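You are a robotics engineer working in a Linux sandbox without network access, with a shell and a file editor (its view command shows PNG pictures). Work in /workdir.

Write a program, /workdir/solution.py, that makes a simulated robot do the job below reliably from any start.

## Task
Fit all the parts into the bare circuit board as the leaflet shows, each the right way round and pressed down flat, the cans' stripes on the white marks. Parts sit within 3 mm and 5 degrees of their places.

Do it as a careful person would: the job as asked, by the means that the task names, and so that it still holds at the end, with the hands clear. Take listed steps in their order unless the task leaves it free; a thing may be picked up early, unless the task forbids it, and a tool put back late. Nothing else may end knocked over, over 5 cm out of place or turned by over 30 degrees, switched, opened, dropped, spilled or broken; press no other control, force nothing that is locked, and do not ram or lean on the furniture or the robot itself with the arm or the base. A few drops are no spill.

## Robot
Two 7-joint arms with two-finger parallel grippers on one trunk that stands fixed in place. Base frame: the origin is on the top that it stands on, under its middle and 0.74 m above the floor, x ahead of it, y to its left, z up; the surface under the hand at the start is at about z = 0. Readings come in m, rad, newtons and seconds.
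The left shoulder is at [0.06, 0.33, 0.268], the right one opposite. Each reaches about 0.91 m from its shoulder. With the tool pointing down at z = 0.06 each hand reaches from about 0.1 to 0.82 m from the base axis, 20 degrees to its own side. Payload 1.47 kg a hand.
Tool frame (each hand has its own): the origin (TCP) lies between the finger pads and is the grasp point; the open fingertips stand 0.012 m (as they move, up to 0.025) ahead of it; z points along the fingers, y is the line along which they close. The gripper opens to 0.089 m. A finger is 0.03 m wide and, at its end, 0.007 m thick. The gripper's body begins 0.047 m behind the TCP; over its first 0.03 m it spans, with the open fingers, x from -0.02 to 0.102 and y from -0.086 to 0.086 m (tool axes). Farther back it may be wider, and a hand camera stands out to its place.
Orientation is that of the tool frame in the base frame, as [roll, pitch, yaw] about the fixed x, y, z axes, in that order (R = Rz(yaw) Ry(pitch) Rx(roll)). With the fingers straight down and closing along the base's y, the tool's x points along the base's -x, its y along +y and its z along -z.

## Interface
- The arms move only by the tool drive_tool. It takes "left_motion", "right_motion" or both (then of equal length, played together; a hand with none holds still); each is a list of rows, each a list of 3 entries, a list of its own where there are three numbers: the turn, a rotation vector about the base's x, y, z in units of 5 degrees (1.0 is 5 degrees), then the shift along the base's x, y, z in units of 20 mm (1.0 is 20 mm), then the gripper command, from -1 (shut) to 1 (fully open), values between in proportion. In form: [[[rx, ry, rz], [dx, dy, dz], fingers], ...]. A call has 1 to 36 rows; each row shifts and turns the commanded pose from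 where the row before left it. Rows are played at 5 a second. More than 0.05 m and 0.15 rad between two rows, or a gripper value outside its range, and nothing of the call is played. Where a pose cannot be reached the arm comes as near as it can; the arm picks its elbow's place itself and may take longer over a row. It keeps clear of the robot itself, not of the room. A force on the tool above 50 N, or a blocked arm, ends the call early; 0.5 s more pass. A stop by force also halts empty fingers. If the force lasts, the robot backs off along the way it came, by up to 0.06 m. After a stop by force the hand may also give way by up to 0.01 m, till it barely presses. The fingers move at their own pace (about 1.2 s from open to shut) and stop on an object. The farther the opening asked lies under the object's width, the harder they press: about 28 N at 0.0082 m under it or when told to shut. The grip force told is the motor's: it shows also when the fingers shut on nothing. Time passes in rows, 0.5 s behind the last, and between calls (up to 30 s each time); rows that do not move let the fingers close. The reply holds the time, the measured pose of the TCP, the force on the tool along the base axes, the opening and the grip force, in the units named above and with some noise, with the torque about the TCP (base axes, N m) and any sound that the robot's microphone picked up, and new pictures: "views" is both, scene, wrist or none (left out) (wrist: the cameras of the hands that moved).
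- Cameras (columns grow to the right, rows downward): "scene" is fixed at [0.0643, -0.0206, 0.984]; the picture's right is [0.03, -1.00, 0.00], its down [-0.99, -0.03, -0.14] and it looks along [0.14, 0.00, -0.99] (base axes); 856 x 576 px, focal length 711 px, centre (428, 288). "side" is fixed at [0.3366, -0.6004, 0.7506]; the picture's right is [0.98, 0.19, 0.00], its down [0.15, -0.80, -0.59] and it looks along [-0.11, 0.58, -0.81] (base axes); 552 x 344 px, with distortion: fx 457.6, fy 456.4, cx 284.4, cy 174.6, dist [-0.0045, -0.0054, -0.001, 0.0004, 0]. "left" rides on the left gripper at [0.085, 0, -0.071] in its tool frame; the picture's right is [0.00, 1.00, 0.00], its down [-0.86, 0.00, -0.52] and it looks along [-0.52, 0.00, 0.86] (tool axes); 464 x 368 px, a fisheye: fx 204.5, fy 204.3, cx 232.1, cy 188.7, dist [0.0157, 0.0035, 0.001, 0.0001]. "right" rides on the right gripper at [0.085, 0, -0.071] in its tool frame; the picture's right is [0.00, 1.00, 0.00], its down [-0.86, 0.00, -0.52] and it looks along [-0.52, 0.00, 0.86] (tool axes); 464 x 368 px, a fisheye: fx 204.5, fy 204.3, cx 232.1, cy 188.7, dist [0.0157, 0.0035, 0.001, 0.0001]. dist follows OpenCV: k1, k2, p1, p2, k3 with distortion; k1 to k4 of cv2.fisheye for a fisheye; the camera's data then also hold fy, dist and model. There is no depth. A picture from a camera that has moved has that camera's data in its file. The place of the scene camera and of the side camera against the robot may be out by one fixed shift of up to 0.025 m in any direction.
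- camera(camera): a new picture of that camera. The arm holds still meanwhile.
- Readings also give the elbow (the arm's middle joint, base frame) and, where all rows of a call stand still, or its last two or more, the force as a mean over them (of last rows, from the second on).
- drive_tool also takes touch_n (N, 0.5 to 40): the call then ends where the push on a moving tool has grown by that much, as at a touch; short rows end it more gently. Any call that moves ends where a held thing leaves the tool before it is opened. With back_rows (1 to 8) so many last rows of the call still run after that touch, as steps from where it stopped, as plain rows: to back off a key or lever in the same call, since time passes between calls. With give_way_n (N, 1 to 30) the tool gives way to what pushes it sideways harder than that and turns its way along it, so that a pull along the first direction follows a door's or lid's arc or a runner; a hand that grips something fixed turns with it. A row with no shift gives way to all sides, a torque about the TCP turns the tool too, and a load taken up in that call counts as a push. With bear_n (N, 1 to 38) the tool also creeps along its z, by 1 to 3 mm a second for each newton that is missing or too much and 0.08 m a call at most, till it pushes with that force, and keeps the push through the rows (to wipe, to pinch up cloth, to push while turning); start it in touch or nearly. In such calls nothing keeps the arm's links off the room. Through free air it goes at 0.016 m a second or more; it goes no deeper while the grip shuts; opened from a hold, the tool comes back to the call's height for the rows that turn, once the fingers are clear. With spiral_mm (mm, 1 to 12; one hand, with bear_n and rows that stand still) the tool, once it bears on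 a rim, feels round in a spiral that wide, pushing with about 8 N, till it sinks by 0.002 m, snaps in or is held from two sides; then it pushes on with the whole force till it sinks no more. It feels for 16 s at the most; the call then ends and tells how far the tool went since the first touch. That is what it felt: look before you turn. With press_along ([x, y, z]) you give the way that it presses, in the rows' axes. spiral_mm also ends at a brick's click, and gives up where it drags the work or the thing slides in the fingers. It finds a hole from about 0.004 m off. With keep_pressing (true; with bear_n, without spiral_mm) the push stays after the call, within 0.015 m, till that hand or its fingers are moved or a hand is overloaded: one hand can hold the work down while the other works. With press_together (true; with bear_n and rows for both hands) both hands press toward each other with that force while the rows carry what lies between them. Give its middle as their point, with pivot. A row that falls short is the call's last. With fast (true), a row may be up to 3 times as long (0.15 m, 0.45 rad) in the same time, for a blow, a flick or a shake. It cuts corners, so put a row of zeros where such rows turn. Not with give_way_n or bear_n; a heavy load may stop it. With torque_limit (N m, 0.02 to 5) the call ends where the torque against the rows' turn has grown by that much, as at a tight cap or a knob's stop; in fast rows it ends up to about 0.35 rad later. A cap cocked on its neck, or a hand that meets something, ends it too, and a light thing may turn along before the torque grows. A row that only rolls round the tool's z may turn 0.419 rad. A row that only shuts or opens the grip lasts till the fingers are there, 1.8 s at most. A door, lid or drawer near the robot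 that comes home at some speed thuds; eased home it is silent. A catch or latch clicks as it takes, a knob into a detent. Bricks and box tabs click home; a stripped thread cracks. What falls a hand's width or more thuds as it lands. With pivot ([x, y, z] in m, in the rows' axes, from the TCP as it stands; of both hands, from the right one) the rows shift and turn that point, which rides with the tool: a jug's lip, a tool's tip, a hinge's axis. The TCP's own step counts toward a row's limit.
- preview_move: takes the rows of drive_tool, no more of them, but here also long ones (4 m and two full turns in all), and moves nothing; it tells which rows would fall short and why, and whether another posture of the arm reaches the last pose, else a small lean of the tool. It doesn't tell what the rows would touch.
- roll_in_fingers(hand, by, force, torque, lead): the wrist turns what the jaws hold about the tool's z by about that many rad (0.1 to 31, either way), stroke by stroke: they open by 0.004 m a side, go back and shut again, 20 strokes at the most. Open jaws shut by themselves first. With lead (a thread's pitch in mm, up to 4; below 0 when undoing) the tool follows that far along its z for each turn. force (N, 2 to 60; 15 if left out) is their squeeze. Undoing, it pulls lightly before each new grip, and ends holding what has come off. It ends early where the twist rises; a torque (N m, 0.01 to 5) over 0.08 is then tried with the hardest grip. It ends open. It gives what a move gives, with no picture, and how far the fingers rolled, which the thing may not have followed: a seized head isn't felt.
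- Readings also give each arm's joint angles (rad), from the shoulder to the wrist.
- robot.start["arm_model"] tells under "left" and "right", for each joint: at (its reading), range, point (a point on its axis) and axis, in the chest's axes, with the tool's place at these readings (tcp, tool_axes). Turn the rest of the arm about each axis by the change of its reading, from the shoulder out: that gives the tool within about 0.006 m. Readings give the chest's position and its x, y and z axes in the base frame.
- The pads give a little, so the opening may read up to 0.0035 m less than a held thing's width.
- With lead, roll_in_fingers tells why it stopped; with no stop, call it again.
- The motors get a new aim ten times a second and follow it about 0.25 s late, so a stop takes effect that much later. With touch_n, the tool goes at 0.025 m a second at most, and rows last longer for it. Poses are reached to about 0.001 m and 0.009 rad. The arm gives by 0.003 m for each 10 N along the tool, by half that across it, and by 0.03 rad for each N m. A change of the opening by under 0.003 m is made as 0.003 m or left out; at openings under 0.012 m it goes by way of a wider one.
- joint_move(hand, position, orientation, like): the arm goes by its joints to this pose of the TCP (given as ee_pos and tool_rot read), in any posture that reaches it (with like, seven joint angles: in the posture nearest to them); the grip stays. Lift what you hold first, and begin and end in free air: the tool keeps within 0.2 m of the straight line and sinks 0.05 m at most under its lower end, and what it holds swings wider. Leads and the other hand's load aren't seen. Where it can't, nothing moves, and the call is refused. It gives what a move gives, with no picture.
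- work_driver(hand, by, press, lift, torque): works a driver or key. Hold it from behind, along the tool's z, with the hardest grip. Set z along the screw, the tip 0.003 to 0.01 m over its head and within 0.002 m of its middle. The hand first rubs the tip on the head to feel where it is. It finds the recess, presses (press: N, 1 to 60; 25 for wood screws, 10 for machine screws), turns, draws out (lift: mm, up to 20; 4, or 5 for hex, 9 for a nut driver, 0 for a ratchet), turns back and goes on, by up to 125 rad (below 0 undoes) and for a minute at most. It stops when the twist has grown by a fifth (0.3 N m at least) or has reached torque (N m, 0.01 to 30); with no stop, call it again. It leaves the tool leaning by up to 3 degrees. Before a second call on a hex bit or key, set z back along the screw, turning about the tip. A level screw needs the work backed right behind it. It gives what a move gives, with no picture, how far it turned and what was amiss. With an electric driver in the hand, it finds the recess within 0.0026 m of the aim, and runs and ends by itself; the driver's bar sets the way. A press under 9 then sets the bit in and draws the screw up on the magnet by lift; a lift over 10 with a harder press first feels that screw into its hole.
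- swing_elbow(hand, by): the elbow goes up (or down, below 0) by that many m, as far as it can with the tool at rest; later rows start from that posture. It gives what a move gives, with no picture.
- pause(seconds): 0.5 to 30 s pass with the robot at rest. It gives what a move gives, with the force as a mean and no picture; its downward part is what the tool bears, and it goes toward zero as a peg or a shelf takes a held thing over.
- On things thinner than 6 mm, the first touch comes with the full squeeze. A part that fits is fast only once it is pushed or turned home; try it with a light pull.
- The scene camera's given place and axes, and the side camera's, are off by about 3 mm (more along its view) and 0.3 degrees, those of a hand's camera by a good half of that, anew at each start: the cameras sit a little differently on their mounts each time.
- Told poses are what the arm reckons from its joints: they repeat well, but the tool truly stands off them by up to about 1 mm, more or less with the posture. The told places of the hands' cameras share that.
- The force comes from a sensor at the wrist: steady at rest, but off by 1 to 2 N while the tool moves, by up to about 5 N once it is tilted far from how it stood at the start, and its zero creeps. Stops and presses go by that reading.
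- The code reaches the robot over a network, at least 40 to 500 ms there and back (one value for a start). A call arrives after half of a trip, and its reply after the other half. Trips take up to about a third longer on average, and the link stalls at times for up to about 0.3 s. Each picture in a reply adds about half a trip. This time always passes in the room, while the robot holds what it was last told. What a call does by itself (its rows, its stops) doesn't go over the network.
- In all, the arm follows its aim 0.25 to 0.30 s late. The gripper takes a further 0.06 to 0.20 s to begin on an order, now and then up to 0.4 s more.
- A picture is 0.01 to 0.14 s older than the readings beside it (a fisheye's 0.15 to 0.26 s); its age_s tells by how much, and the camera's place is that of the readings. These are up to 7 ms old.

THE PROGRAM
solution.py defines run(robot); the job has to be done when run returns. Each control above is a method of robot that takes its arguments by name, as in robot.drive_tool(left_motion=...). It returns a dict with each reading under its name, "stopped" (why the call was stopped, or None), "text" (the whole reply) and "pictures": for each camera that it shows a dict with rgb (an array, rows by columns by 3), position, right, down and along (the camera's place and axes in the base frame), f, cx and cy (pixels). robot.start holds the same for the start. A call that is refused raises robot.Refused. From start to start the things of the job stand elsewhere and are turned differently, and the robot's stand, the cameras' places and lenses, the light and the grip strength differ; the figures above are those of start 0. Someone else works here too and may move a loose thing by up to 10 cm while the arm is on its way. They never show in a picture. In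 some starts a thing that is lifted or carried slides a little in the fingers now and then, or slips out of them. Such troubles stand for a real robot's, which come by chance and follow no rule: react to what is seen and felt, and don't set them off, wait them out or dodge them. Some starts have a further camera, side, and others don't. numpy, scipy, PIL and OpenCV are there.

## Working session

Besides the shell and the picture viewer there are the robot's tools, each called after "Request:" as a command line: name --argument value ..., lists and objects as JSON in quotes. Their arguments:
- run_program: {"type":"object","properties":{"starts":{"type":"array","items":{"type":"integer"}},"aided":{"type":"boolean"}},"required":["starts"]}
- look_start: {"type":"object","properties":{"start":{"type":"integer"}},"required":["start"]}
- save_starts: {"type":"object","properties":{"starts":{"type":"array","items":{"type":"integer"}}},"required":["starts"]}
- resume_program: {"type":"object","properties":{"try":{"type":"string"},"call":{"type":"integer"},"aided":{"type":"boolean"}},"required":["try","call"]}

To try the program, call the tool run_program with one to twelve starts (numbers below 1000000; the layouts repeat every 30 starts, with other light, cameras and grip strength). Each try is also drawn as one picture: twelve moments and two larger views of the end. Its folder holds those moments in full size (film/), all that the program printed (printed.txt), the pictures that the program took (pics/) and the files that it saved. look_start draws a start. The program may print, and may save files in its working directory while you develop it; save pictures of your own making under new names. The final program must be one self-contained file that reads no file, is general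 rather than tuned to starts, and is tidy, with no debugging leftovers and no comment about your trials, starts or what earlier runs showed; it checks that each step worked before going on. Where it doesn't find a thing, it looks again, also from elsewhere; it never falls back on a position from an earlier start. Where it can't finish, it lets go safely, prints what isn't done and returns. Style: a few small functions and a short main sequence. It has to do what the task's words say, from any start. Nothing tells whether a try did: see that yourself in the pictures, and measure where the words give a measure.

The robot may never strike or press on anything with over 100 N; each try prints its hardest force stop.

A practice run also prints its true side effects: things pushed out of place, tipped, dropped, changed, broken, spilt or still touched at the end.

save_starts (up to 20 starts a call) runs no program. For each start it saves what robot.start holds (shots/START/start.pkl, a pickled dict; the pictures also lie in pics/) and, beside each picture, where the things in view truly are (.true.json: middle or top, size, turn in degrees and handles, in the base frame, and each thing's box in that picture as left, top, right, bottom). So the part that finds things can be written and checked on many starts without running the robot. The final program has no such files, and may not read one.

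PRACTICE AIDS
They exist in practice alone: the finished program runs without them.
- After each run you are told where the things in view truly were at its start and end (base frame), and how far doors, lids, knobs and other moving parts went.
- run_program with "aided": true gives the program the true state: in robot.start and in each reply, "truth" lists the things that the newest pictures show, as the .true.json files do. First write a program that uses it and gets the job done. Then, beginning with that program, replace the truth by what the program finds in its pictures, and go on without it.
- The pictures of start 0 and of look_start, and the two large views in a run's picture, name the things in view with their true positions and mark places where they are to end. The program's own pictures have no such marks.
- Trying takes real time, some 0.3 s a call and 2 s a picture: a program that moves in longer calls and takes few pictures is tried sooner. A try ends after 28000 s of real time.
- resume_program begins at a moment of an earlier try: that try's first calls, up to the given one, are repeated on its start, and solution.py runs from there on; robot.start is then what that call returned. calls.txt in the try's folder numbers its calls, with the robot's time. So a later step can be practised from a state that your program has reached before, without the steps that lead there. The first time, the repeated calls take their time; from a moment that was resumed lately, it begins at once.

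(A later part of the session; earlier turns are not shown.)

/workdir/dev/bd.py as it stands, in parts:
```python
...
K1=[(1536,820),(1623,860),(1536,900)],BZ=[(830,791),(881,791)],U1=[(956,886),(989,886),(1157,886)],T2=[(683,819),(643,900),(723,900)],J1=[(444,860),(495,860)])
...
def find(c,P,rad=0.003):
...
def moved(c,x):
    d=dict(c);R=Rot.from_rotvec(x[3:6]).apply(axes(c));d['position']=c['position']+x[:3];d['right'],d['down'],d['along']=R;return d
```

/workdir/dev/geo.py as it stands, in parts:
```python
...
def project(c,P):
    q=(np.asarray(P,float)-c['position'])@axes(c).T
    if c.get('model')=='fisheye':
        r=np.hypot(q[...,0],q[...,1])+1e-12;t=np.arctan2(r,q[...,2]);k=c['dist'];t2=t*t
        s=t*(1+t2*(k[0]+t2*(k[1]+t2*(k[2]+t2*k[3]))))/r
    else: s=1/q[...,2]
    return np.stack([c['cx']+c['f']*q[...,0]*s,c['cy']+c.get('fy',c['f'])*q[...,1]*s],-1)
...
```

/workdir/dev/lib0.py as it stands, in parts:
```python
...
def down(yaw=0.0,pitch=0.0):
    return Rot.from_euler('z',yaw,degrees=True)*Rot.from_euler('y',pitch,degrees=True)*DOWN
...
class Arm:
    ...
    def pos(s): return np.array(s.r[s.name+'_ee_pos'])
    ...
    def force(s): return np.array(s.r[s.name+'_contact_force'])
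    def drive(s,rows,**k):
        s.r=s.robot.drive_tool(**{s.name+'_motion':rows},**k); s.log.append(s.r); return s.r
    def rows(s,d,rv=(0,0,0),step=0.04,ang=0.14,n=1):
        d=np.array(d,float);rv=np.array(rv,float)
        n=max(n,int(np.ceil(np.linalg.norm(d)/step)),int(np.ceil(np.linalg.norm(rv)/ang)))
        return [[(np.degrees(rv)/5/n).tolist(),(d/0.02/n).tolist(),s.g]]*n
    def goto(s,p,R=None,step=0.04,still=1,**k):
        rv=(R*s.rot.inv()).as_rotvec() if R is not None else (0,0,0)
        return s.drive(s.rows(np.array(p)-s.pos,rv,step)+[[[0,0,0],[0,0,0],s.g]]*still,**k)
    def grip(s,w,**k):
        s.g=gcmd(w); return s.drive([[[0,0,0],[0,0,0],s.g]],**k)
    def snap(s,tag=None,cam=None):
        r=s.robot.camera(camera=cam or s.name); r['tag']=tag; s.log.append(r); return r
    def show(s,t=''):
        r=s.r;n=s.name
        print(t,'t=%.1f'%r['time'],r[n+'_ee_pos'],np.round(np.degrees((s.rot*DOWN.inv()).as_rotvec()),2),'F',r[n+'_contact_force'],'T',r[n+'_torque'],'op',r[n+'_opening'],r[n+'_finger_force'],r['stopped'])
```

```bash
cd /workdir; cat > dev/model0.py <<'E'
SITES=dict(
C1=((-52,40),[(0,3.75),(0,-3.75)]),C2=((-52,16),[(0,3.75),(0,-3.75)]),C3=((-52,-8),[(0,3.75),(0,-3.75)]),
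Q1=((-4,44),[(-24,0),(24,0),(0,-7)]),Q2=((64,44),[(-24,0),(24,0),(0,-7)]),
T1=((-4,3),[(-10,16),(10,16),(-15,-16),(-5,-16),(5,-16),(15,-16)]),C4=((46,10),[(0,5),(0,-5)]),L1=((84,4),[(0,10),(0,-10)]),
C5=((46,-19),[(-11,0),(11,0)]),C6=((46,-42),[(-11,0),(11,0)]),K1=((82,-38),[(-6,6),(7,0),(-6,-6)]),BZ=((-26,-28),[(-3.8,0),(3.8,0)]),
U1=((4,-42),[(-15,0),(-10,0),(15,0)]),T2=((-52,-38),[(0,6),(-6,-6),(6,-6)]),J1=((-84,-38),[(-3.8,0),(3.8,0)]),F1=((-84,34),[]),F2=((-84,6),[]))
HOLES=np.array([[c[1]+v,-(c[0]+u),0] for c,h in SITES.values() for u,v in h])/1000
def board_in_view(c,B0):
    # B0: board origin guess (yaw 0); returns camera correction and board pose in the told frame
    H=HOLES+B0;c2=c
    for it in range(2):
        obs=[(i,find(c2,P,0.004 if it==0 else 0.001)) for i,P in enumerate(H)]
        obs=[(i,o[0]) for i,o in obs if o is not None and np.linalg.norm(H[i]-c['position'])<0.2]
        I=np.array([o[0] for o in obs]);U=np.array([o[1] for o in obs])
        s=least_squares(lambda x:(project(moved(c,x),H[I])-U).ravel(),np.zeros(6),loss='cauchy',f_scale=0.3,x_scale=0.001)
        c2=moved(c,s.x)
    R=Rot.from_rotvec(s.x[3:]).inv()
    return R,c['position']+R.apply(B0-c2['position']),len(I)
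E
cat > dev/e3.py <<'E'
def run(robot):
    log=[]
    np.set_printoptions(precision=4,suppress=True)
    L=Arm(robot,'left',log);R=Arm(robot,'right',log)
    R.goto([0.30,-0.33,0.27],down())
    def touch(A,d,n=2.0,step=0.002):
        A.drive(A.rows([0,0,-d],step=step),touch_n=n)
    L.goto([0.38,0.30,0.06],down())
    for w in (0,0.012,0.02,0.03,0.045,0.06,0.088):
        L.grip(w);L.goto([0.38,0.30,0.03],down());touch(L,0.025);L.show(('table',w));L.goto([0.38,0.30,0.035],down())
    L.goto([0.38,0.30,0.09],down());L.grip(0)
    L.goto([0.229,0.256,0.09],down());L.goto([0.229,0.256,0.045],down());touch(L,0.025);L.show('mat')
    L.goto([0.229,0.256,0.11],down())
    L.goto([0.322,0.163,0.11],down());touch(L,0.045);L.show('T1 top')
    L.goto([0.322,0.163,0.11],down())
    L.goto([0.247,-0.026,0.11],down());L.goto([0.247,-0.026,0.05],down());touch(L,0.025);L.show('board');print(L.r['text'])
    L.goto([0.247,-0.026,0.07],down());L.goto([0.278,0.054,0.07],down());touch(L,0.03);L.show('fuse holder')
    L.goto([0.278,0.054,0.09],down())
    L.grip(0.03)
    for yaw in (0,90,180,0):
        L.goto([0.244,-0.03,0.09],down(yaw-(0.5 if yaw==180 else 0)),still=2)
        r=L.snap(('cal',yaw));Rb,B,n=board_in_view(r['pictures']['left'],np.array([0.244,-0.03,0.0193]))
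        print(yaw,B,np.degrees(Rb.as_rotvec()),n,L.r['left_joint angles'])
    L.goto([0.198,0.287,0.09],down());L.snap('hover')
    L.goto([0.198,0.287,0.043],down());L.goto([0.198,0.287,0.043],down());L.show('at');L.snap('at')
    L.grip(0);L.show('grip');L.snap('grip')
    for k in range(5):
        L.drive(L.rows([0,0,0.002]));L.show('lift')
    L.goto([0.198,0.287,0.09],down());L.snap('lifted');print([t for t in L.r['truth'] if 'terminal' in t['name']])
    L.goto([0.206,0.054,0.065],down());L.snap('over')
    pickle.dump(log,open('log.pkl','wb'))
E
cat > mk.sh <<'E'
#!/bin/bash
cat "$@" | grep -v '^from geo import\|^from bd import' > /workdir/solution.py
E
chmod +x mk.sh; ./mk.sh dev/geo.py dev/bd.py dev/model0.py dev/lib0.py dev/e3.py
```

```text
(no output)
```

Request:
run_program --starts '[0]' --aided true

```text
start 0: the program ran to its end; ended at 102 s after 71 calls; force stops 0; side effects: none; picture: runs/006_start0/film.png
truly, at the start (base frame, m): round buzzer middle [0.198, 0.163, 0.016], turned -90.0 degrees; blue relay middle [0.198, -0.223, 0.019], turned -90.0 degrees; green terminal connector middle [0.198, 0.287, 0.02], turned -90.0 degrees; small transformer middle [0.198, 0.225, 0.02], turned -90.0 degrees; red film capacitor middle [0.198, -0.285, 0.021], turned -90.0 degrees; red film capacitor middle [0.198, -0.347, 0.021], turned -90.0 degrees; orange blade fuse middle [0.26, 0.287, 0.017], turned -90.0 degrees; orange blade fuse middle [0.26, 0.225, 0.017], turned -90.0 degrees; black can capacitor middle [0.322, 0.287, 0.024], turned -90.0 degrees; black can capacitor middle [0.322, 0.225, 0.024], turned -90.0 degrees; black can capacitor middle [0.26, 0.163, 0.024], turned -90.0 degrees; green control card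 middle [0.259, -0.223, 0.025], turned -90.0 degrees; heat sink middle [0.323, -0.232, 0.03], turned -90.0 degrees; heat sink middle [0.323, -0.338, 0.03], turned -90.0 degrees; copper ring inductor middle [0.26, -0.291, 0.03], turned -90.0 degrees; brown can capacitor middle [0.26, -0.347, 0.031], turned -90.0 degrees
truly, at the end (base frame, m): round buzzer middle [0.198, 0.163, 0.016], turned -90.0 degrees; blue relay middle [0.198, -0.223, 0.019], turned -90.0 degrees; green terminal connector middle [0.198, 0.287, 0.02], turned -90.0 degrees; small transformer middle [0.198, 0.225, 0.02], turned -90.0 degrees; red film capacitor middle [0.198, -0.285, 0.021], turned -90.0 degrees; red film capacitor middle [0.198, -0.347, 0.021], turned -90.0 degrees; orange blade fuse middle [0.26, 0.287, 0.017], turned -90.0 degrees; orange blade fuse middle [0.26, 0.225, 0.017], turned -90.0 degrees; black can capacitor middle [0.322, 0.287, 0.024], turned -90.0 degrees; black can capacitor middle [0.322, 0.225, 0.024], turned -90.0 degrees; black can capacitor middle [0.26, 0.163, 0.024], turned -90.0 degrees; green control card middle [0.259, -0.223, 0.025], turned -90.0 degrees; heat sink middle [0.323, -0.232, 0.03], turned -90.0 degrees; heat sink middle [0.323, -0.338, 0.03], turned -90.0 degrees; copper ring inductor middle [0.26, -0.291, 0.03], turned -90.0 degrees; brown can capacitor middle [0.26, -0.347, 0.031], turned -90.0 degrees
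ft_torque: [-0.01, -0.1, 0.0]
left_opening: 0.0
left_finger_force: 22.5
left_joint angles: [2.971, -0.415, -1.932, 2.457, -0.677, 0.646, -1.559]
left_elbow: [0.202, 0.3049, 0.529]
right_ee_pos: [0.3004, -0.3297, 0.2697]
right_tool_rot: [-3.141, 0.0, -3.141]
right_contact_force: [-0.3, 0.0, 0.2]
right_torque: [0.01, -0.05, 0.0]
right_opening: 0.0888
right_finger_force: 0.1
right_joint angles: [0.501, -0.922, -0.347, 2.59, -0.278, 1.447, -2.822]
right_elbow: [-0.11, -0.443, 0.4851]
left joints allow a turn about the tool's z of: [1.745, -4.712]
chest position: [0.0001, 0.0, 0.2681]
chest axes: [[1.0, 0.0, 0.0], [0.0, 1.0, 0.0], [0.0, 0.0, 1.0]]
stopped in row 5 (left hand): the force on the tool changed by as much as was asked; the commanded pose now lies on the row's line, as far along as the tool got
fuse holder t=69.9 [0.2791, 0.0538, 0.0524] [-0.09 -0.    0.09] F [0.0, 0.4, 1.2] T [-0.02, -0.04, 0.0] op 0.0 22.5 stopped in row 11 (left hand): the force on the tool changed by as much as was asked; the commanded pose now lies on the row's line, as far along as the tool got
0 [ 0.2443 -0.0299  0.0192] [-0.1288 -0.0829 -0.1043] 28 [2.738, -0.291, -1.648, 2.447, -0.445, 0.724, -1.709]
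90 [ 0.2447 -0.0311  0.0191] [ 0.1458 -0.1018 -0.1161] 24 [2.78, -0.161, -1.691, 2.459, -0.25, 0.681, -0.29]
180 [ 0.2463 -0.0304  0.0191] [ 0.04    0.2378 -0.0822] 22 [2.782, -0.148, -1.691, 2.461, -0.232, 0.677, 1.265]
0 [ 0.244  -0.0298  0.019 ] [-0.0955 -0.1984 -0.1023] 30 [2.719, -0.852, -1.553, 2.389, -1.023, 1.075, -1.309]
at t=91.8 [0.2018, 0.2611, 0.0836] [ 0.09 -0.23 -0.49] F [-0.1, 0.2, 0.3] T [-0.03, -0.02, 0.01] op 0.03 0.0 None
grip t=93.9 [0.2018, 0.2612, 0.0836] [ 0.21 -0.23 -0.02] F [-0.2, 0.2, 0.1] T [-0.03, -0.03, 0.01] op 0.0 23.1 None
lift t=94.9 [0.2018, 0.2612, 0.0836] [ 0.21 -0.23 -0.02] F [-0.3, 0.1, 0.2] T [-0.01, -0.05, 0.01] op 0.0 22.3 None
lift t=95.8 [0.2018, 0.2612, 0.0836] [ 0.21 -0.23 -0.02] F [-0.2, 0.1, 0.2] T [-0.01, -0.03, 0.01] op 0.0 22.8 None
lift t=96.6 [0.2018, 0.2612, 0.0836] [ 0.21 -0.23 -0.02] F [-0.3, 0.3, 0.1] T [-0.04, -0.05, 0.01] op 0.0 22.6 None
lift t=97.5 [0.2018, 0.2612, 0.0836] [ 0.21 -0.23 -0.02] F [-0.2, 0.2, 0.2] T [-0.03, -0.03, 0.01] op 0.0 22.9 None
lift t=98.4 [0.2018, 0.2612, 0.0836] [ 0.21 -0.23 -0.02] F [-0.2, 0.2, 0.2] T [-0.02, -0.03, 0.01] op 0.0 22.2 None
[{'name': 'green terminal connector', 'centre': [0.198, 0.287, 0.02], 'size': [0.016, 0.012, 0.023], 'yaw': -90.0, 'tilt': 0, 'foot_top_z': [0.008, 0.031]}]
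```

```bash
cd /workdir; D=$(ls -d runs/* | tail -1); cat $D/printed.txt | cut -c1-260; ls $D/pics/*.png; tail -3 $D/calls.txt
```

```text
('table', 0) t=9.2 [0.3805, 0.2995, 0.0242] [-0.03 -0.    0.03] F [-0.4, -0.1, 0.7] T [-0.02, -0.07, 0.01] op 0.0 22.9 stopped in row 6 (left hand): the force on the tool changed by as much as was asked; the commanded pose now lies on the row's line, as far al
('table', 0.012) t=14.1 [0.3802, 0.2993, 0.0251] [-0.03 -0.    0.03] F [-0.5, 0.0, 0.7] T [-0.01, -0.07, 0.0] op 0.012 0.0 stopped in row 5 (left hand): the force on the tool changed by as much as was asked; the commanded pose now lies on the row's line, as fa
('table', 0.02) t=18.9 [0.3805, 0.2996, 0.0252] [-0.03 -0.    0.03] F [-0.4, -0.1, 0.7] T [-0.01, -0.09, 0.01] op 0.0199 0.0 stopped in row 5 (left hand): the force on the tool changed by as much as was asked; the commanded pose now lies on the row's line, as 
('table', 0.03) t=23.9 [0.3799, 0.2997, 0.0249] [ 0.09 -0.   -0.21] F [-0.5, 0.2, 0.8] T [-0.04, -0.06, 0.0] op 0.03 0.0 stopped in row 5 (left hand): the force on the tool changed by as much as was asked; the commanded pose now lies on the row's line, as far 
('table', 0.045) t=28.9 [0.3798, 0.3, 0.0237] [ 0.09  0.11 -0.21] F [-0.7, 0.5, 1.2] T [-0.06, -0.11, 0.01] op 0.0447 0.1 stopped in row 5 (left hand): the force on the tool changed by as much as was asked; the commanded pose now lies on the row's line, as far
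('table', 0.06) t=34.3 [0.38, 0.2996, 0.0209] [ 0.09 -0.11  0.03] F [-0.6, 0.6, 1.0] T [-0.11, -0.07, 0.01] op 0.0601 0.6 stopped in row 7 (left hand): the force on the tool changed by as much as was asked; the commanded pose now lies on the row's line, as far
('table', 0.088) t=40.8 [0.3795, 0.2993, 0.0127] [-0.09  0.   -0.02] F [-0.6, -0.8, 1.3] T [0.03, -0.06, 0.01] op 0.088 0.3 stopped in row 11 (left hand): the force on the tool changed by as much as was asked; the commanded pose now lies on the row's line, as 
mat t=51.5 [0.2294, 0.256, 0.0385] [ 0.02 -0.   -0.44] F [-0.2, 0.1, 0.7] T [-0.02, -0.06, 0.01] op 0.0 23.4 stopped in row 6 (left hand): the force on the tool changed by as much as was asked; the commanded pose now lies on the row's line, as far along as the
T1 top t=58.5 [0.3218, 0.1625, 0.0805] [ 0.09 -0.   -0.02] F [-0.8, 0.1, 0.9] T [-0.05, -0.1, 0.0] op 0.0 22.2 stopped in row 17 (left hand): the force on the tool changed by as much as was asked; the commanded pose now lies on the row's line, as far along as 
board t=64.5 [0.2468, -0.0258, 0.0444] [0.03 0.06 0.21] F [-0.4, -0.1, 0.4] T [-0.01, -0.1, 0.0] op 0.0 22.5 stopped in row 5 (left hand): the force on the tool changed by as much as was asked; the commanded pose now lies on the row's line, as far along as the
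time: 64.5
left_ee_pos: [0.2468, -0.0258, 0.0444]
left_tool_rot: [3.141, -0.001, -3.138]
left_contact_force: [-0.4, -0.1, 0.4]
left_torque: [-0.01, -0.1, 0.0]
left_opening: 0.0
left_finger_force: 22.5
left_joint angles: [2.971, -0.415, -1.932, 2.457, -0.677, 0.646, -1.559]
left_elbow: [0.202, 0.3049, 0.529]
right_ee_pos: [0.3004, -0.3297, 0.2697]
right_tool_rot: [-3.141, 0.0, -3.141]
right_contact_force: [-0.3, 0.0, 0.2]
right_torque: [0.01, -0.05, 0.0]
right_opening: 0.0888
right_finger_force: 0.1
right_joint angles: [0.501, -0.922, -0.347, 2.59, -0.278, 1.447, -2.822]
right_elbow: [-0.11, -0.443, 0.4851]
left joints allow a turn about the tool's z of: [1.745, -4.712]
chest position: [0.0001, 0.0, 0.2681]
chest axes: [[1.0, 0.0, 0.0], [0.0, 1.0, 0.0], [0.0, 0.0, 1.0]]
stopped in row 5 (left hand): the force on the tool changed by as much as was asked; the commanded pose now lies on the row's line, as far along as the tool got
fuse holder t=69.9 [0.2791, 0.0538, 0.0524] [-0.09 -0.    0.09] F [0.0, 0.4, 1.2] T [-0.02, -0.04, 0.0] op 0.0 22.5 stopped in row 11 (left hand): the force on the tool changed by as much as was asked; the commanded pose now lies on the row's line, as far alon
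0 [ 0.2443 -0.0299  0.0192] [-0.1288 -0.0829 -0.1043] 28 [2.738, -0.291, -1.648, 2.447, -0.445, 0.724, -1.709]
90 [ 0.2447 -0.0311  0.0191] [ 0.1458 -0.1018 -0.1161] 24 [2.78, -0.161, -1.691, 2.459, -0.25, 0.681, -0.29]
180 [ 0.2463 -0.0304  0.0191] [ 0.04    0.2378 -0.0822] 22 [2.782, -0.148, -1.691, 2.461, -0.232, 0.677, 1.265]
0 [ 0.244  -0.0298  0.019 ] [-0.0955 -0.1984 -0.1023] 30 [2.719, -0.852, -1.553, 2.389, -1.023, 1.075, -1.309]
at t=91.8 [0.2018, 0.2611, 0.0836] [ 0.09 -0.23 -0.49] F [-0.1, 0.2, 0.3] T [-0.03, -0.02, 0.01] op 0.03 0.0 None
grip t=93.9 [0.2018, 0.2612, 0.0836] [ 0.21 -0.23 -0.02] F [-0.2, 0.2, 0.1] T [-0.03, -0.03, 0.01] op 0.0 23.1 None
lift t=94.9 [0.2018, 0.2612, 0.0836] [ 0.21 -0.23 -0.02] F [-0.3, 0.1, 0.2] T [-0.01, -0.05, 0.01] op 0.0 22.3 None
lift t=95.8 [0.2018, 0.2612, 0.0836] [ 0.21 -0.23 -0.02] F [-0.2, 0.1, 0.2] T [-0.01, -0.03, 0.01] op 0.0 22.8 None
lift t=96.6 [0.2018, 0.2612, 0.0836] [ 0.21 -0.23 -0.02] F [-0.3, 0.3, 0.1] T [-0.04, -0.05, 0.01] op 0.0 22.6 None
lift t=97.5 [0.2018, 0.2612, 0.0836] [ 0.21 -0.23 -0.02] F [-0.2, 0.2, 0.2] T [-0.03, -0.03, 0.01] op 0.0 22.9 None
lift t=98.4 [0.2018, 0.2612, 0.0836] [ 0.21 -0.23 -0.02] F [-0.2, 0.2, 0.2] T [-0.02, -0.03, 0.01] op 0.0 22.2 None
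[{'name': 'green terminal connector', 'centre': [0.198, 0.287, 0.02], 'size': [0.016, 0.012, 0.023], 'yaw': -90.0, 'tilt': 0, 'foot_top_z': [0.008, 0.031]}]
runs/006_start0/pics/000_left.png
runs/006_start0/pics/000_right.png
runs/006_start0/pics/000_scene.png
runs/006_start0/pics/000_side.png
runs/006_start0/pics/061_left.png
runs/006_start0/pics/064_left.png
runs/006_start0/pics/066_left.png
runs/006_start0/pics/069_left.png
runs/006_start0/pics/071_left.png
runs/006_start0/pics/074_left.png
runs/006_start0/pics/077_left.png
runs/006_start0/pics/085_left.png
runs/006_start0/pics/087_left.png
69 99.3 s camera
70 101.5 s drive_tool
71 101.5 s camera
```

```bash
cd /workdir; python3 - <<'E'
import pickle
log=pickle.load(open('runs/006_start0/log.pkl','rb'))
for r in log:
    if 'left_ee_pos' in r:
        t=r['text'].split('\n')
        ex=[l for l in t if not l.startswith(('time','left_','right_','chest','stopped in','left joints'))]
        if ex or r['time']>60 or 40<r['time']<60: print(r['time'],r['left_ee_pos'],r['left_joint angles'],r['left_elbow'],[e[:300] for e in ex])
E
```

```text
2.2 [0.414, 0.2064, 0.2776] [0.661, -0.363, -0.281, 2.244, -0.105, 1.25, -2.712] [0.0239, 0.3759, 0.56] ["right joints allow a turn about the tool's z of: [6.283, -1.571]"]
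40.8 [0.3795, 0.2993, 0.0127] [0.096, 0.031, 0.0, 2.784, 0.003, 0.326, -3.047] [0.122, 0.3242, 0.5592] []
41.9 [0.3802, 0.3006, 0.0348] [0.093, -0.058, -0.002, 2.782, 0.007, 0.415, -3.056] [0.096, 0.3271, 0.5639] []
43.2 [0.3798, 0.3003, 0.0902] [0.098, -0.251, -0.005, 2.751, 0.002, 0.641, -3.051] [0.038, 0.332, 0.5651] []
45.2 [0.3793, 0.3002, 0.0901] [0.096, -0.25, -0.002, 2.747, -0.003, 0.649, -3.042] [0.0389, 0.3319, 0.5649] []
48.5 [0.2293, 0.256, 0.0896] [1.051, -1.258, -0.892, 3.117, -0.888, 1.272, -2.108] [-0.0381, 0.5831, 0.3891] []
49.7 [0.2288, 0.2558, 0.0454] [1.051, -1.045, -1.093, 3.157, -1.101, 1.04, -2.084] [-0.0199, 0.563, 0.4359] []
51.5 [0.2294, 0.256, 0.0385] [1.096, -1.054, -1.182, 3.15, -1.187, 1.052, -2.044] [-0.0089, 0.5699, 0.4299] []
52.7 [0.2291, 0.2555, 0.1094] [1.1, -1.325, -0.836, 3.075, -0.826, 1.368, -2.091] [-0.0311, 0.5931, 0.3741] []
54.4 [0.3222, 0.1629, 0.1109] [1.667, -0.744, -1.127, 2.702, -0.815, 1.0, -1.95] [0.1249, 0.5062, 0.4989] []
58.5 [0.3218, 0.1625, 0.0805] [1.731, -0.674, -1.251, 2.728, -0.876, 0.881, -1.927] [0.1359, 0.4899, 0.5072] []
59.6 [0.3222, 0.1637, 0.1099] [1.663, -0.745, -1.129, 2.705, -0.819, 0.997, -1.95] [0.124, 0.507, 0.4991] []
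61.6 [0.2471, -0.0259, 0.1099] [2.536, -0.267, -1.449, 2.442, -0.384, 0.773, -1.763] [0.1481, 0.3279, 0.552] []
62.9 [0.2465, -0.0262, 0.0501] [2.993, -0.344, -1.948, 2.468, -0.565, 0.621, -1.637] [0.1831, 0.299, 0.5371] []
64.5 [0.2468, -0.0258, 0.0444] [2.971, -0.415, -1.932, 2.457, -0.677, 0.646, -1.559] [0.202, 0.3049, 0.529] []
65.6 [0.2466, -0.026, 0.0696] [2.826, -0.377, -1.765, 2.456, -0.59, 0.702, -1.627] [0.187, 0.317, 0.537] []
67.0 [0.2784, 0.0535, 0.0703] [2.248, -0.415, -1.414, 2.625, -0.667, 0.696, -1.749] [0.1699, 0.3841, 0.5389] []
69.9 [0.2791, 0.0538, 0.0524] [2.37, -0.367, -1.553, 2.634, -0.663, 0.62, -1.756] [0.1709, 0.365, 0.542] []
71.0 [0.2781, 0.0539, 0.0902] [2.145, -0.461, -1.286, 2.615, -0.651, 0.775, -1.752] [0.166, 0.401, 0.5369] []
72.4 [0.2781, 0.0539, 0.0901] [2.145, -0.459, -1.286, 2.615, -0.651, 0.775, -1.752] [0.166, 0.401, 0.5369] []
74.1 [0.2436, -0.0303, 0.0901] [2.738, -0.291, -1.648, 2.447, -0.445, 0.724, -1.709] [0.1609, 0.3159, 0.548] []
77.8 [0.2439, -0.0303, 0.0901] [2.78, -0.161, -1.691, 2.459, -0.25, 0.681, -0.29] [0.128, 0.3001, 0.5559] []
81.4 [0.2436, -0.03, 0.0901] [2.782, -0.148, -1.691, 2.461, -0.232, 0.677, 1.265] [0.125, 0.299, 0.5571] []
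87.3 [0.2434, -0.0299, 0.0897] [2.719, -0.852, -1.553, 2.389, -1.023, 1.075, -1.309] [0.2819, 0.3721, 0.462] []
89.9 [0.2024, 0.2592, 0.0895] [1.18, -1.677, -1.03, 3.163, -1.031, 1.667, -1.95] [-0.011, 0.6189, 0.264] ["left hand out of reach, approached as far as the arm can: row 9 (row 9: the arm would meet the robot's body; short by 0.028 m and 0.0 rad)"]
91.0 [0.2012, 0.2601, 0.0867] [1.213, -1.756, -1.086, 3.163, -1.086, 1.749, -1.918] [0.0008, 0.6199, 0.2381] ["left hand out of reach, approached as far as the arm can: row 1 (row 1: the arm would meet the robot's body; short by 0.024 m and 0.0 rad)"]
91.8 [0.2018, 0.2611, 0.0836] [1.232, -1.831, -1.14, 3.163, -1.138, 1.824, -1.897] [0.0091, 0.618, 0.214] ["left hand out of reach, approached as far as the arm can: row 1 (row 1: the arm would meet the robot's body; short by 0.023 m and 0.0 rad)"]
93.9 [0.2018, 0.2612, 0.0836] [1.232, -1.827, -1.138, 3.164, -1.138, 1.82, -1.89] [0.0089, 0.618, 0.215] []
94.9 [0.2018, 0.2612, 0.0836] [1.232, -1.827, -1.138, 3.164, -1.138, 1.82, -1.89] [0.0089, 0.618, 0.215] []
95.8 [0.2018, 0.2612, 0.0836] [1.232, -1.827, -1.138, 3.164, -1.138, 1.82, -1.89] [0.0089, 0.618, 0.215] []
96.6 [0.2018, 0.2612, 0.0836] [1.232, -1.827, -1.138, 3.164, -1.138, 1.82, -1.89] [0.0089, 0.618, 0.215] []
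97.5 [0.2018, 0.2612, 0.0836] [1.232, -1.827, -1.138, 3.164, -1.138, 1.82, -1.89] [0.0089, 0.618, 0.215] []
98.4 [0.2018, 0.2612, 0.0836] [1.232, -1.827, -1.138, 3.164, -1.138, 1.82, -1.89] [0.0089, 0.618, 0.215] []
99.2 [0.2018, 0.2612, 0.0836] [1.232, -1.827, -1.138, 3.164, -1.138, 1.82, -1.89] [0.0089, 0.618, 0.215] ["left hand out of reach, approached as far as the arm can: row 1 (row 1: the arm would meet the robot's body; short by 0.027 m and 0.0 rad)"]
101.5 [0.2062, 0.055, 0.066] [2.457, -1.227, -1.422, 2.679, -1.285, 1.333, -1.162] [0.305, 0.4619, 0.374] []
```

View /workdir/runs/006_start0/film.png

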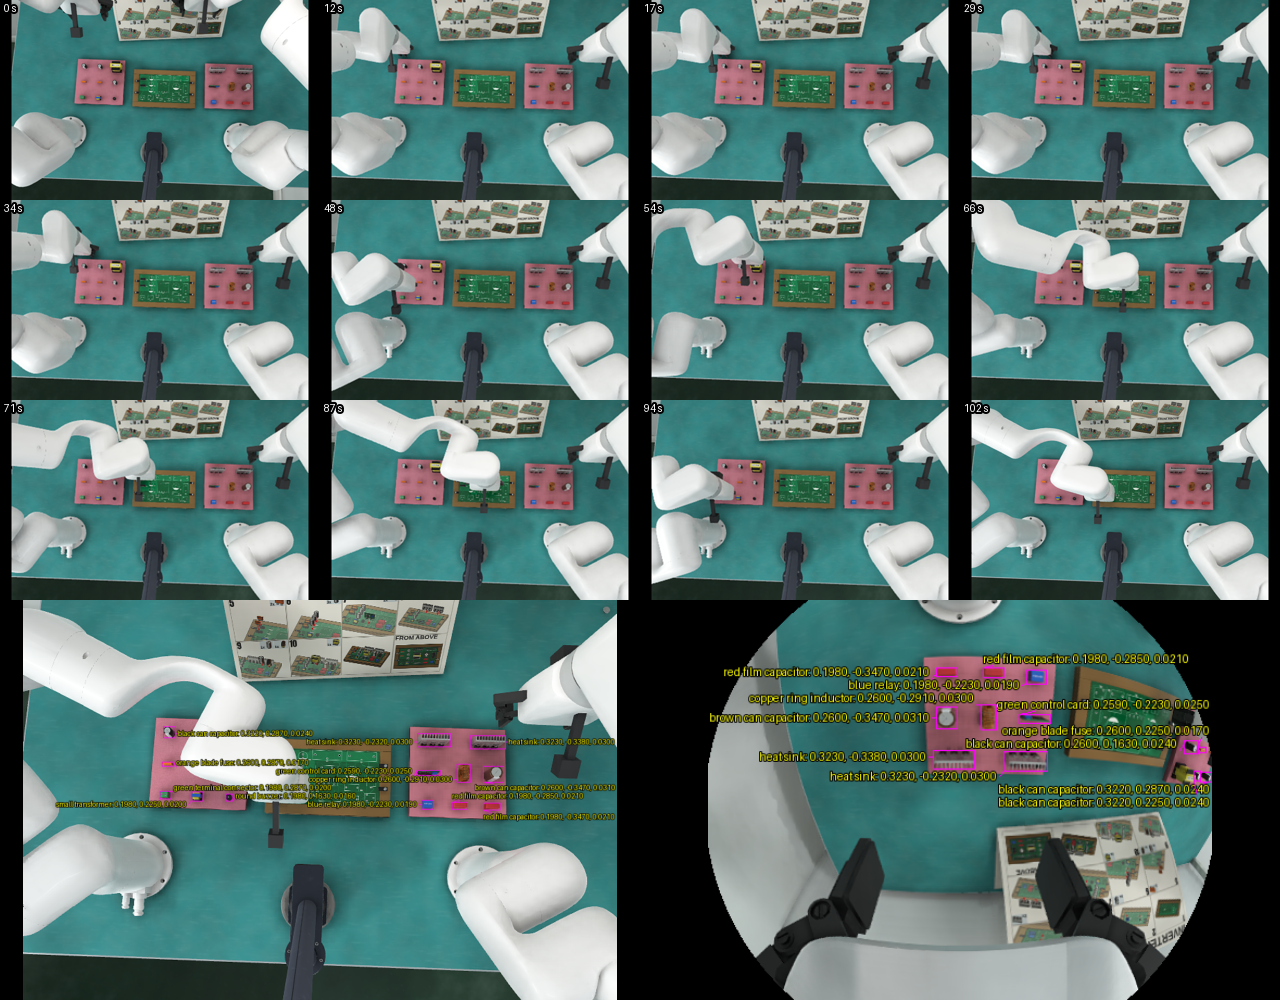

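```bash
cd /workdir
cat > dev/e4.py <<'E'
def run(robot):
    log=[]
    np.set_printoptions(precision=4,suppress=True)
    L=Arm(robot,'left',log);R=Arm(robot,'right',log)
    T=[(t['name'],t['centre']) for t in robot.start['truth']]+[('T1',[0.322,0.163,0])]+[(k,[0.244+SITES[k][0][1]/1000,-0.03-SITES[k][0][0]/1000,0]) for k in ('J1','K1','U1','F1','Q2')]
    for A,B,s in ((L,R,1),(R,L,-1)):
        B.goto([0.30,-s*0.33,0.30],down());B.goto([0.28,-s*0.62,0.30],down(-s*60));B.show('park');print(B.r[B.name+'_joint angles'])
        A.goto([0.30,s*0.2,0.25],down())
        A.goto([0.26,0,0.14],down());A.grip(0.03)
        for yaw in (0,90,180):
            A.goto([0.26,0,0.14],down(s*yaw*0.999));print(A.name,yaw,A.r[A.name+'_joint angles'])
            for n,c in T:
                d=np.array([c[0],c[1],0.14])-A.pos
                r=robot.preview_move(**{A.name+'_motion':[[[0,0,0],(d/0.02).tolist(),A.g],[[0,0,0],[0,0,-5],A.g]]})
                print('  ',n,c[:2],r['text'][:230].replace('\n',' | '))
        print(r)
        A.goto([0.26,0,0.14],down(s*90));A.goto([0.26,0,0.2],down())
E
./mk.sh dev/geo.py dev/bd.py dev/model0.py dev/lib0.py dev/e4.py
```

```text
(no output)
```

Request:
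run_program --starts '[0]' --aided true

```text
start 0: the program ran to its end; ended at 64 s after 152 calls; force stops 0; side effects: none; picture: runs/007_start0/film.png
truly, at the start (base frame, m): round buzzer middle [0.198, 0.163, 0.016], turned -90.0 degrees; blue relay middle [0.198, -0.223, 0.019], turned -90.0 degrees; green terminal connector middle [0.198, 0.287, 0.02], turned -90.0 degrees; small transformer middle [0.198, 0.225, 0.02], turned -90.0 degrees; red film capacitor middle [0.198, -0.285, 0.021], turned -90.0 degrees; red film capacitor middle [0.198, -0.347, 0.021], turned -90.0 degrees; orange blade fuse middle [0.26, 0.287, 0.017], turned -90.0 degrees; orange blade fuse middle [0.26, 0.225, 0.017], turned -90.0 degrees; black can capacitor middle [0.322, 0.287, 0.024], turned -90.0 degrees; black can capacitor middle [0.322, 0.225, 0.024], turned -90.0 degrees; black can capacitor middle [0.26, 0.163, 0.024], turned -90.0 degrees; green control card middle [0.259, -0.223, 0.025], turned -90.0 degrees; heat sink middle [0.323, -0.232, 0.03], turned -90.0 degrees; heat sink middle [0.323, -0.338, 0.03], turned -90.0 degrees; copper ring inductor middle [0.26, -0.291, 0.03], turned -90.0 degrees; brown can capacitor middle [0.26, -0.347, 0.031], turned -90.0 degrees
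truly, at the end (base frame, m): round buzzer middle [0.198, 0.163, 0.016], turned -90.0 degrees; blue relay middle [0.198, -0.223, 0.019], turned -90.0 degrees; green terminal connector middle [0.198, 0.287, 0.02], turned -90.0 degrees; small transformer middle [0.198, 0.225, 0.02], turned -90.0 degrees; red film capacitor middle [0.198, -0.285, 0.021], turned -90.0 degrees; red film capacitor middle [0.198, -0.347, 0.021], turned -90.0 degrees; orange blade fuse middle [0.26, 0.287, 0.017], turned -90.0 degrees; orange blade fuse middle [0.26, 0.225, 0.017], turned -90.0 degrees; black can capacitor middle [0.322, 0.287, 0.024], turned -90.0 degrees; black can capacitor middle [0.322, 0.225, 0.024], turned -90.0 degrees; black can capacitor middle [0.26, 0.163, 0.024], turned -90.0 degrees; green control card middle [0.259, -0.223, 0.025], turned -90.0 degrees; heat sink middle [0.323, -0.232, 0.03], turned -90.0 degrees; heat sink middle [0.323, -0.338, 0.03], turned -90.0 degrees; copper ring inductor middle [0.26, -0.291, 0.03], turned -90.0 degrees; brown can capacitor middle [0.26, -0.347, 0.031], turned -90.0 degrees
 reach
{'stopped': None, 'text': 'every row is in reach', 'every row is in reach': '', 'truth': [{'name': 'round buzzer', 'centre': [0.198, 0.163, 0.016], 'size': [0.012, 0.012, 0.016], 'yaw': -90.0, 'tilt': 0, 'foot_top_z': [0.008, 0.024]}, {'name': 'blue relay', 'centre': [0.198, -0.223, 0.019], 'size': [0.019, 0.015, 0.022], 'yaw': -90.0, 'tilt': 0, 'foot_top_z': [0.008, 0.03]}, {'name': 'green terminal connector', 'centre': [0.198, 0.287, 0.02], 'size': [0.016, 0.012, 0.023], 'yaw': -90.0, 'tilt': 0, 'foot_top_z': [0.008, 0.031]}, {'name': 'small transformer', 'centre': [0.198, 0.225, 0.02], 'size': [0.019, 0.016, 0.024], 'yaw': -90.0, 'tilt':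 0, 'foot_top_z': [0.008, 0.032]}, {'name': 'red film capacitor', 'centre': [0.198, -0.285, 0.021], 'size': [0.026, 0.011, 0.026], 'yaw': -90.0, 'tilt': 0, 'foot_top_z': [0.008, 0.034]}, {'name': 'red film capacitor', 'centre': [0.198, -0.347, 0.021], 'size': [0.026, 0.011, 0.026], 'yaw': -90.0, 'tilt': 0, 'foot_top_z': [0.008, 0.034]}, {'name': 'orange blade fuse', 'centre': [0.26, 0.287, 0.017], 'size': [0.019, 0.006, 0.019], 'yaw': -90.0, 'tilt': 0, 'foot_top_z': [0.008, 0.027]}, {'name': 'orange blade fuse', 'centre': [0.26, 0.225, 0.017], 'size': [0.019, 0.006, 0.019], 'yaw': -90.0, 'tilt': 0, 'foot_top_z': [0.008, 0.027]}, {'name': 'black can capacitor', 'centre': [0.322, 0.287, 0.024], 'size': [0.016, 0.016, 0.032], 'yaw': -90.0, 'tilt': 0, 'foot_top_z': [0.008, 0.04]}, {'name': 'black can capacitor', 'centre': [0.322, 0.225, 0.024], 'size': [0.016, 0.016, 0.032], 'yaw': -90.0, 'tilt': 0, 'foot_top_z': [0.008, 0.04]}, {'name': 'black can capacitor', 'centre': [0.26, 0.163, 0.024], 'size': [0.016, 0.016, 0.032], 'yaw': -90.0, 'tilt': 0, 'foot_top_z': [0.008, 0.04]}, {'name': 'green control card', 'centre': [0.259, -0.223, 0.025], 'size': [0.04, 0.007, 0.034], 'yaw': -90.0, 'tilt': 0, 'foot_top_z': [0.008, 0.042]}, {'name': 'heat sink', 'centre': [0.323, -0.232, 0.03], 'size': [0.056, 0.016, 0.044], 'yaw': -90.0, 'tilt': 0, 'foot_top_z': [0.008, 0.052]}, {'name': 'heat sink', 'centre': [0.323, -0.338, 0.03], 'size': [0.056, 0.016, 0.044], 'yaw': -90.0, 'tilt': 0, 'foot_top_z': [0.008, 0.052]}, {'name': 'copper ring inductor', 'centre': [0.26, -0.291, 0.03], 'size': [0.016, 0.036, 0.044], 'yaw': -90.0, 'tilt': 0, 'foot_top_z': [0.008, 0.052]}, {'name': 'brown can capacitor', 'centre': [0.26, -0.347, 0.031], 'size': [0.025, 0.025, 0.046], 'yaw': -90.0, 'tilt': 0, 'foot_top_z':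 [0.008, 0.054]}], 'pictures': {}}
```

```bash
cd /workdir; D=$(ls -d runs/* | tail -1); head -4 $D/printed.txt | cut -c1-260; grep -v -i "all rows\|every row" $D/printed.txt | cut -c1-230 | head -70
```

```text
park t=5.0 [0.2802, -0.621, 0.3002] [ -0.25   0.   -60.02] F [-0.1, 0.1, 0.0] T [-0.02, -0.02, -0.01] op 0.0888 0.1 None
[0.171, -0.648, -0.829, 2.19, -0.469, 1.442, -2.574]
left 0 [0.869, -0.154, 0.155, 2.477, 0.031, 0.815, -2.142]
   round buzzer [0.198, 0.163] every row is in reach
park t=5.0 [0.2802, -0.621, 0.3002] [ -0.25   0.   -60.02] F [-0.1, 0.1, 0.0] T [-0.02, -0.02, -0.01] op 0.0888 0.1 None
[0.171, -0.648, -0.829, 2.19, -0.469, 1.442, -2.574]
left 0 [0.869, -0.154, 0.155, 2.477, 0.031, 0.815, -2.142]
   green terminal connector [0.198, 0.287] left hand would fall short: row 1, 2 (row 1: the arm would meet the robot's body; short by 0.02 m and 0.0 rad; no clear posture reaches the last pose from here; it does with the tool turn
   red film capacitor [0.198, -0.285] left hand would fall short: row 1, 2 (row 1: the arm would meet the other arm; short by 0.032 m and 0.0 rad; no clear posture reaches the last pose from here; it does with the tool turned by [
   red film capacitor [0.198, -0.347] left hand would fall short: row 1, 2 (row 1: the arm would meet the other arm; short by 0.072 m and 0.0 rad; no clear posture reaches the last pose from here)
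   heat sink [0.323, -0.338] left hand would fall short: row 1 (row 1: the arm is stretched; short by 0.005 m and 0.0 rad; another posture of the arm reaches the last pose)
left 90 [0.731, -0.157, 0.291, 2.478, 0.063, 0.815, -0.6]
   green terminal connector [0.198, 0.287] left hand would fall short: row 2 (row 2: joint 2, 4 at its end (1 is at the shoulder); short by 0.051 m and 0.0 rad; no clear posture reaches the last pose from here; it does with the to
   red film capacitor [0.198, -0.347] left hand would fall short: row 2 (row 2: the arm would meet the robot's body; short by 0.08 m and 0.0 rad; no clear posture reaches the last pose from here; it does with the tool turned by [-
   heat sink [0.323, -0.338] left hand would fall short: row 1 (row 1: the arm is stretched; short by 0.004 m and 0.0 rad; another posture of the arm reaches the last pose)
left 180 [0.583, -0.169, 0.438, 2.478, 0.099, 0.815, 0.948]
   green terminal connector [0.198, 0.287] left hand would fall short: row 2 (row 2: joint 2, 4 at its end (1 is at the shoulder); short by 0.051 m and 0.0 rad; another posture of the arm reaches the last pose)
park t=36.6 [0.2796, 0.6206, 0.3007] [ 0.08  0.05 60.08] F [-0.2, 0.2, 0.2] T [-0.03, -0.04, 0.0] op 0.03 0.1 None
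[0.236, -0.696, -0.862, 2.185, -0.513, 1.471, -2.529]
right 0 [0.883, -0.154, 0.141, 2.477, 0.028, 0.817, -2.143]
   green terminal connector [0.198, 0.287] right hand would fall short: row 1, 2 (row 1: the arm would meet the other arm; short by 0.028 m and 0.0 rad; no clear posture reaches the last pose from here; it does with the tool turne
   red film capacitor [0.198, -0.285] right hand would fall short: row 1, 2 (row 1: the arm would meet the robot's body; short by 0.02 m and 0.0 rad; no clear posture reaches the last pose from here; it does with the tool turned b
   red film capacitor [0.198, -0.347] right hand would fall short: row 1, 2 (row 1: the arm would meet the robot's body; short by 0.074 m and 0.0 rad; no clear posture reaches the last pose from here; it does with the tool turned 
right 90 [0.74, -0.162, 0.286, 2.48, 0.058, 0.815, -0.586]
   green terminal connector [0.198, 0.287] right hand would fall short: row 2 (row 2: the arm would meet the robot's body; short by 0.008 m and 0.0 rad; no clear posture reaches the last pose from here; it does with the tool turne
   red film capacitor [0.198, -0.285] right hand would fall short: row 2 (row 2: joint 2, 4 at its end (1 is at the shoulder); short by 0.056 m and 0.0 rad; no clear posture reaches the last pose from here; it does with the tool t
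   red film capacitor [0.198, -0.347] right hand would fall short: row 2 (row 2: the arm would meet the robot's body; short by 0.084 m and 0.0 rad; no clear posture reaches the last pose from here; it does with the tool turned by 
right 180 [0.592, -0.164, 0.431, 2.478, 0.093, 0.819, 0.955]
   red film capacitor [0.198, -0.285] right hand would fall short: row 2 (row 2: joint 2, 4 at its end (1 is at the shoulder); short by 0.051 m and 0.0 rad; another posture of the arm reaches the last pose)
   red film capacitor [0.198, -0.347] right hand would fall short: row 2 (row 2: joint 2, 4 at its end (1 is at the shoulder); short by 0.061 m and 0.0 rad; another posture of the arm reaches the last pose)
```

```bash
cd /workdir
cat >> dev/lib0.py <<'E'
    def touch(s,d,n=2.0,step=0.002,**k):
        return s.drive(s.rows([0,0,-d],step=step),touch_n=n,**k)
    def fine(s,p,R):
        for _ in range(3):
            s.goto(p,R,still=0)
            if np.linalg.norm(s.pos-p)<0.00025 and (s.rot*R.inv()).magnitude()<0.003: break
    def truth(s,name):
        return [(t['centre'],t['yaw'],t['tilt']) for t in s.r['truth'] if name in t['name']]
def site(k,B=(0.2453,-0.0302)): return np.array([B[0]+SITES[k][0][1]/1000,B[1]-SITES[k][0][0]/1000,0])
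E
sed -i "s/r\[n+'_finger_force'\],r\['stopped'\])/r[n+'_finger_force'],(r['stopped'] or '')[:70],[l[:200] for l in r['text'].split('\\\\n') if not l.startswith(('time','left_','right_','chest','stopped in','left joints','right joints'))])/" dev/lib0.py
cat > dev/e5.py <<'E'
def run(robot):
    log=[]
    np.set_printoptions(precision=4,suppress=True)
    L=Arm(robot,'left',log);R=Arm(robot,'right',log)
    R.goto([0.30,-0.33,0.30],down());R.goto([0.28,-0.62,0.30],down(-60))
    L.goto([0.30,0.2,0.25],down());L.goto([0.26,0,0.14],down());L.grip(0.032)
    Z=np.array([0,0,1.0]);p=np.array([0.198,-0.223,0])
    L.goto(p+0.075*Z,down());L.snap('hover')
    L.fine(p+0.042*Z,down());L.show('at');L.snap('at')
    L.grip(0);L.show('grip');L.snap('grip')
    for k in range(5):
        L.drive(L.rows([0,0,0.002]));L.show('lift')
    L.goto(p+0.08*Z,down());L.snap('lifted');print(L.truth('relay'))
    q=site('K1')
    L.goto(q+0.08*Z,down());L.fine(q+0.058*Z,down());r=L.snap('over');print(L.truth('relay'))
    Rb,B,n=board_in_view(r['pictures']['left'],np.array([0.244,-0.03,0.0193]));print(B,np.degrees(Rb.as_rotvec()),n)
    for dx,dy in [(2.5,0),(1.8,0),(1.2,0),(0.6,0),(0,0),(-0.6,0),(-1.2,0),(-1.8,0),(0,1.8),(0,1.2),(0,-1.2),(0,-1.8),(0,0)]:
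        L.fine(q+[dx/1000,dy/1000,0.056],down());L.touch(0.010,2,0.001);L.show((dx,dy));print(L.truth('relay'))
        L.drive(L.rows([0,0,0.056-L.pos[2]],step=0.003))
    L.fine(q+[0,0,0.056],down());L.touch(0.010,2,0.001)
    for k in range(12):
        L.drive(L.rows([0,0,-0.001])+L.rows([0,0,0],n=2));L.show('push')
        if L.force[2]>30:break
    L.snap('pushed');print(L.truth('relay'))
    L.grip(0.03);L.goto(q+0.08*Z);L.snap('end');print(L.truth('relay'))
    pickle.dump(log,open('log.pkl','wb'))
E
./mk.sh dev/geo.py dev/bd.py dev/model0.py dev/lib0.py dev/e5.py
```

```text
(no output)
```

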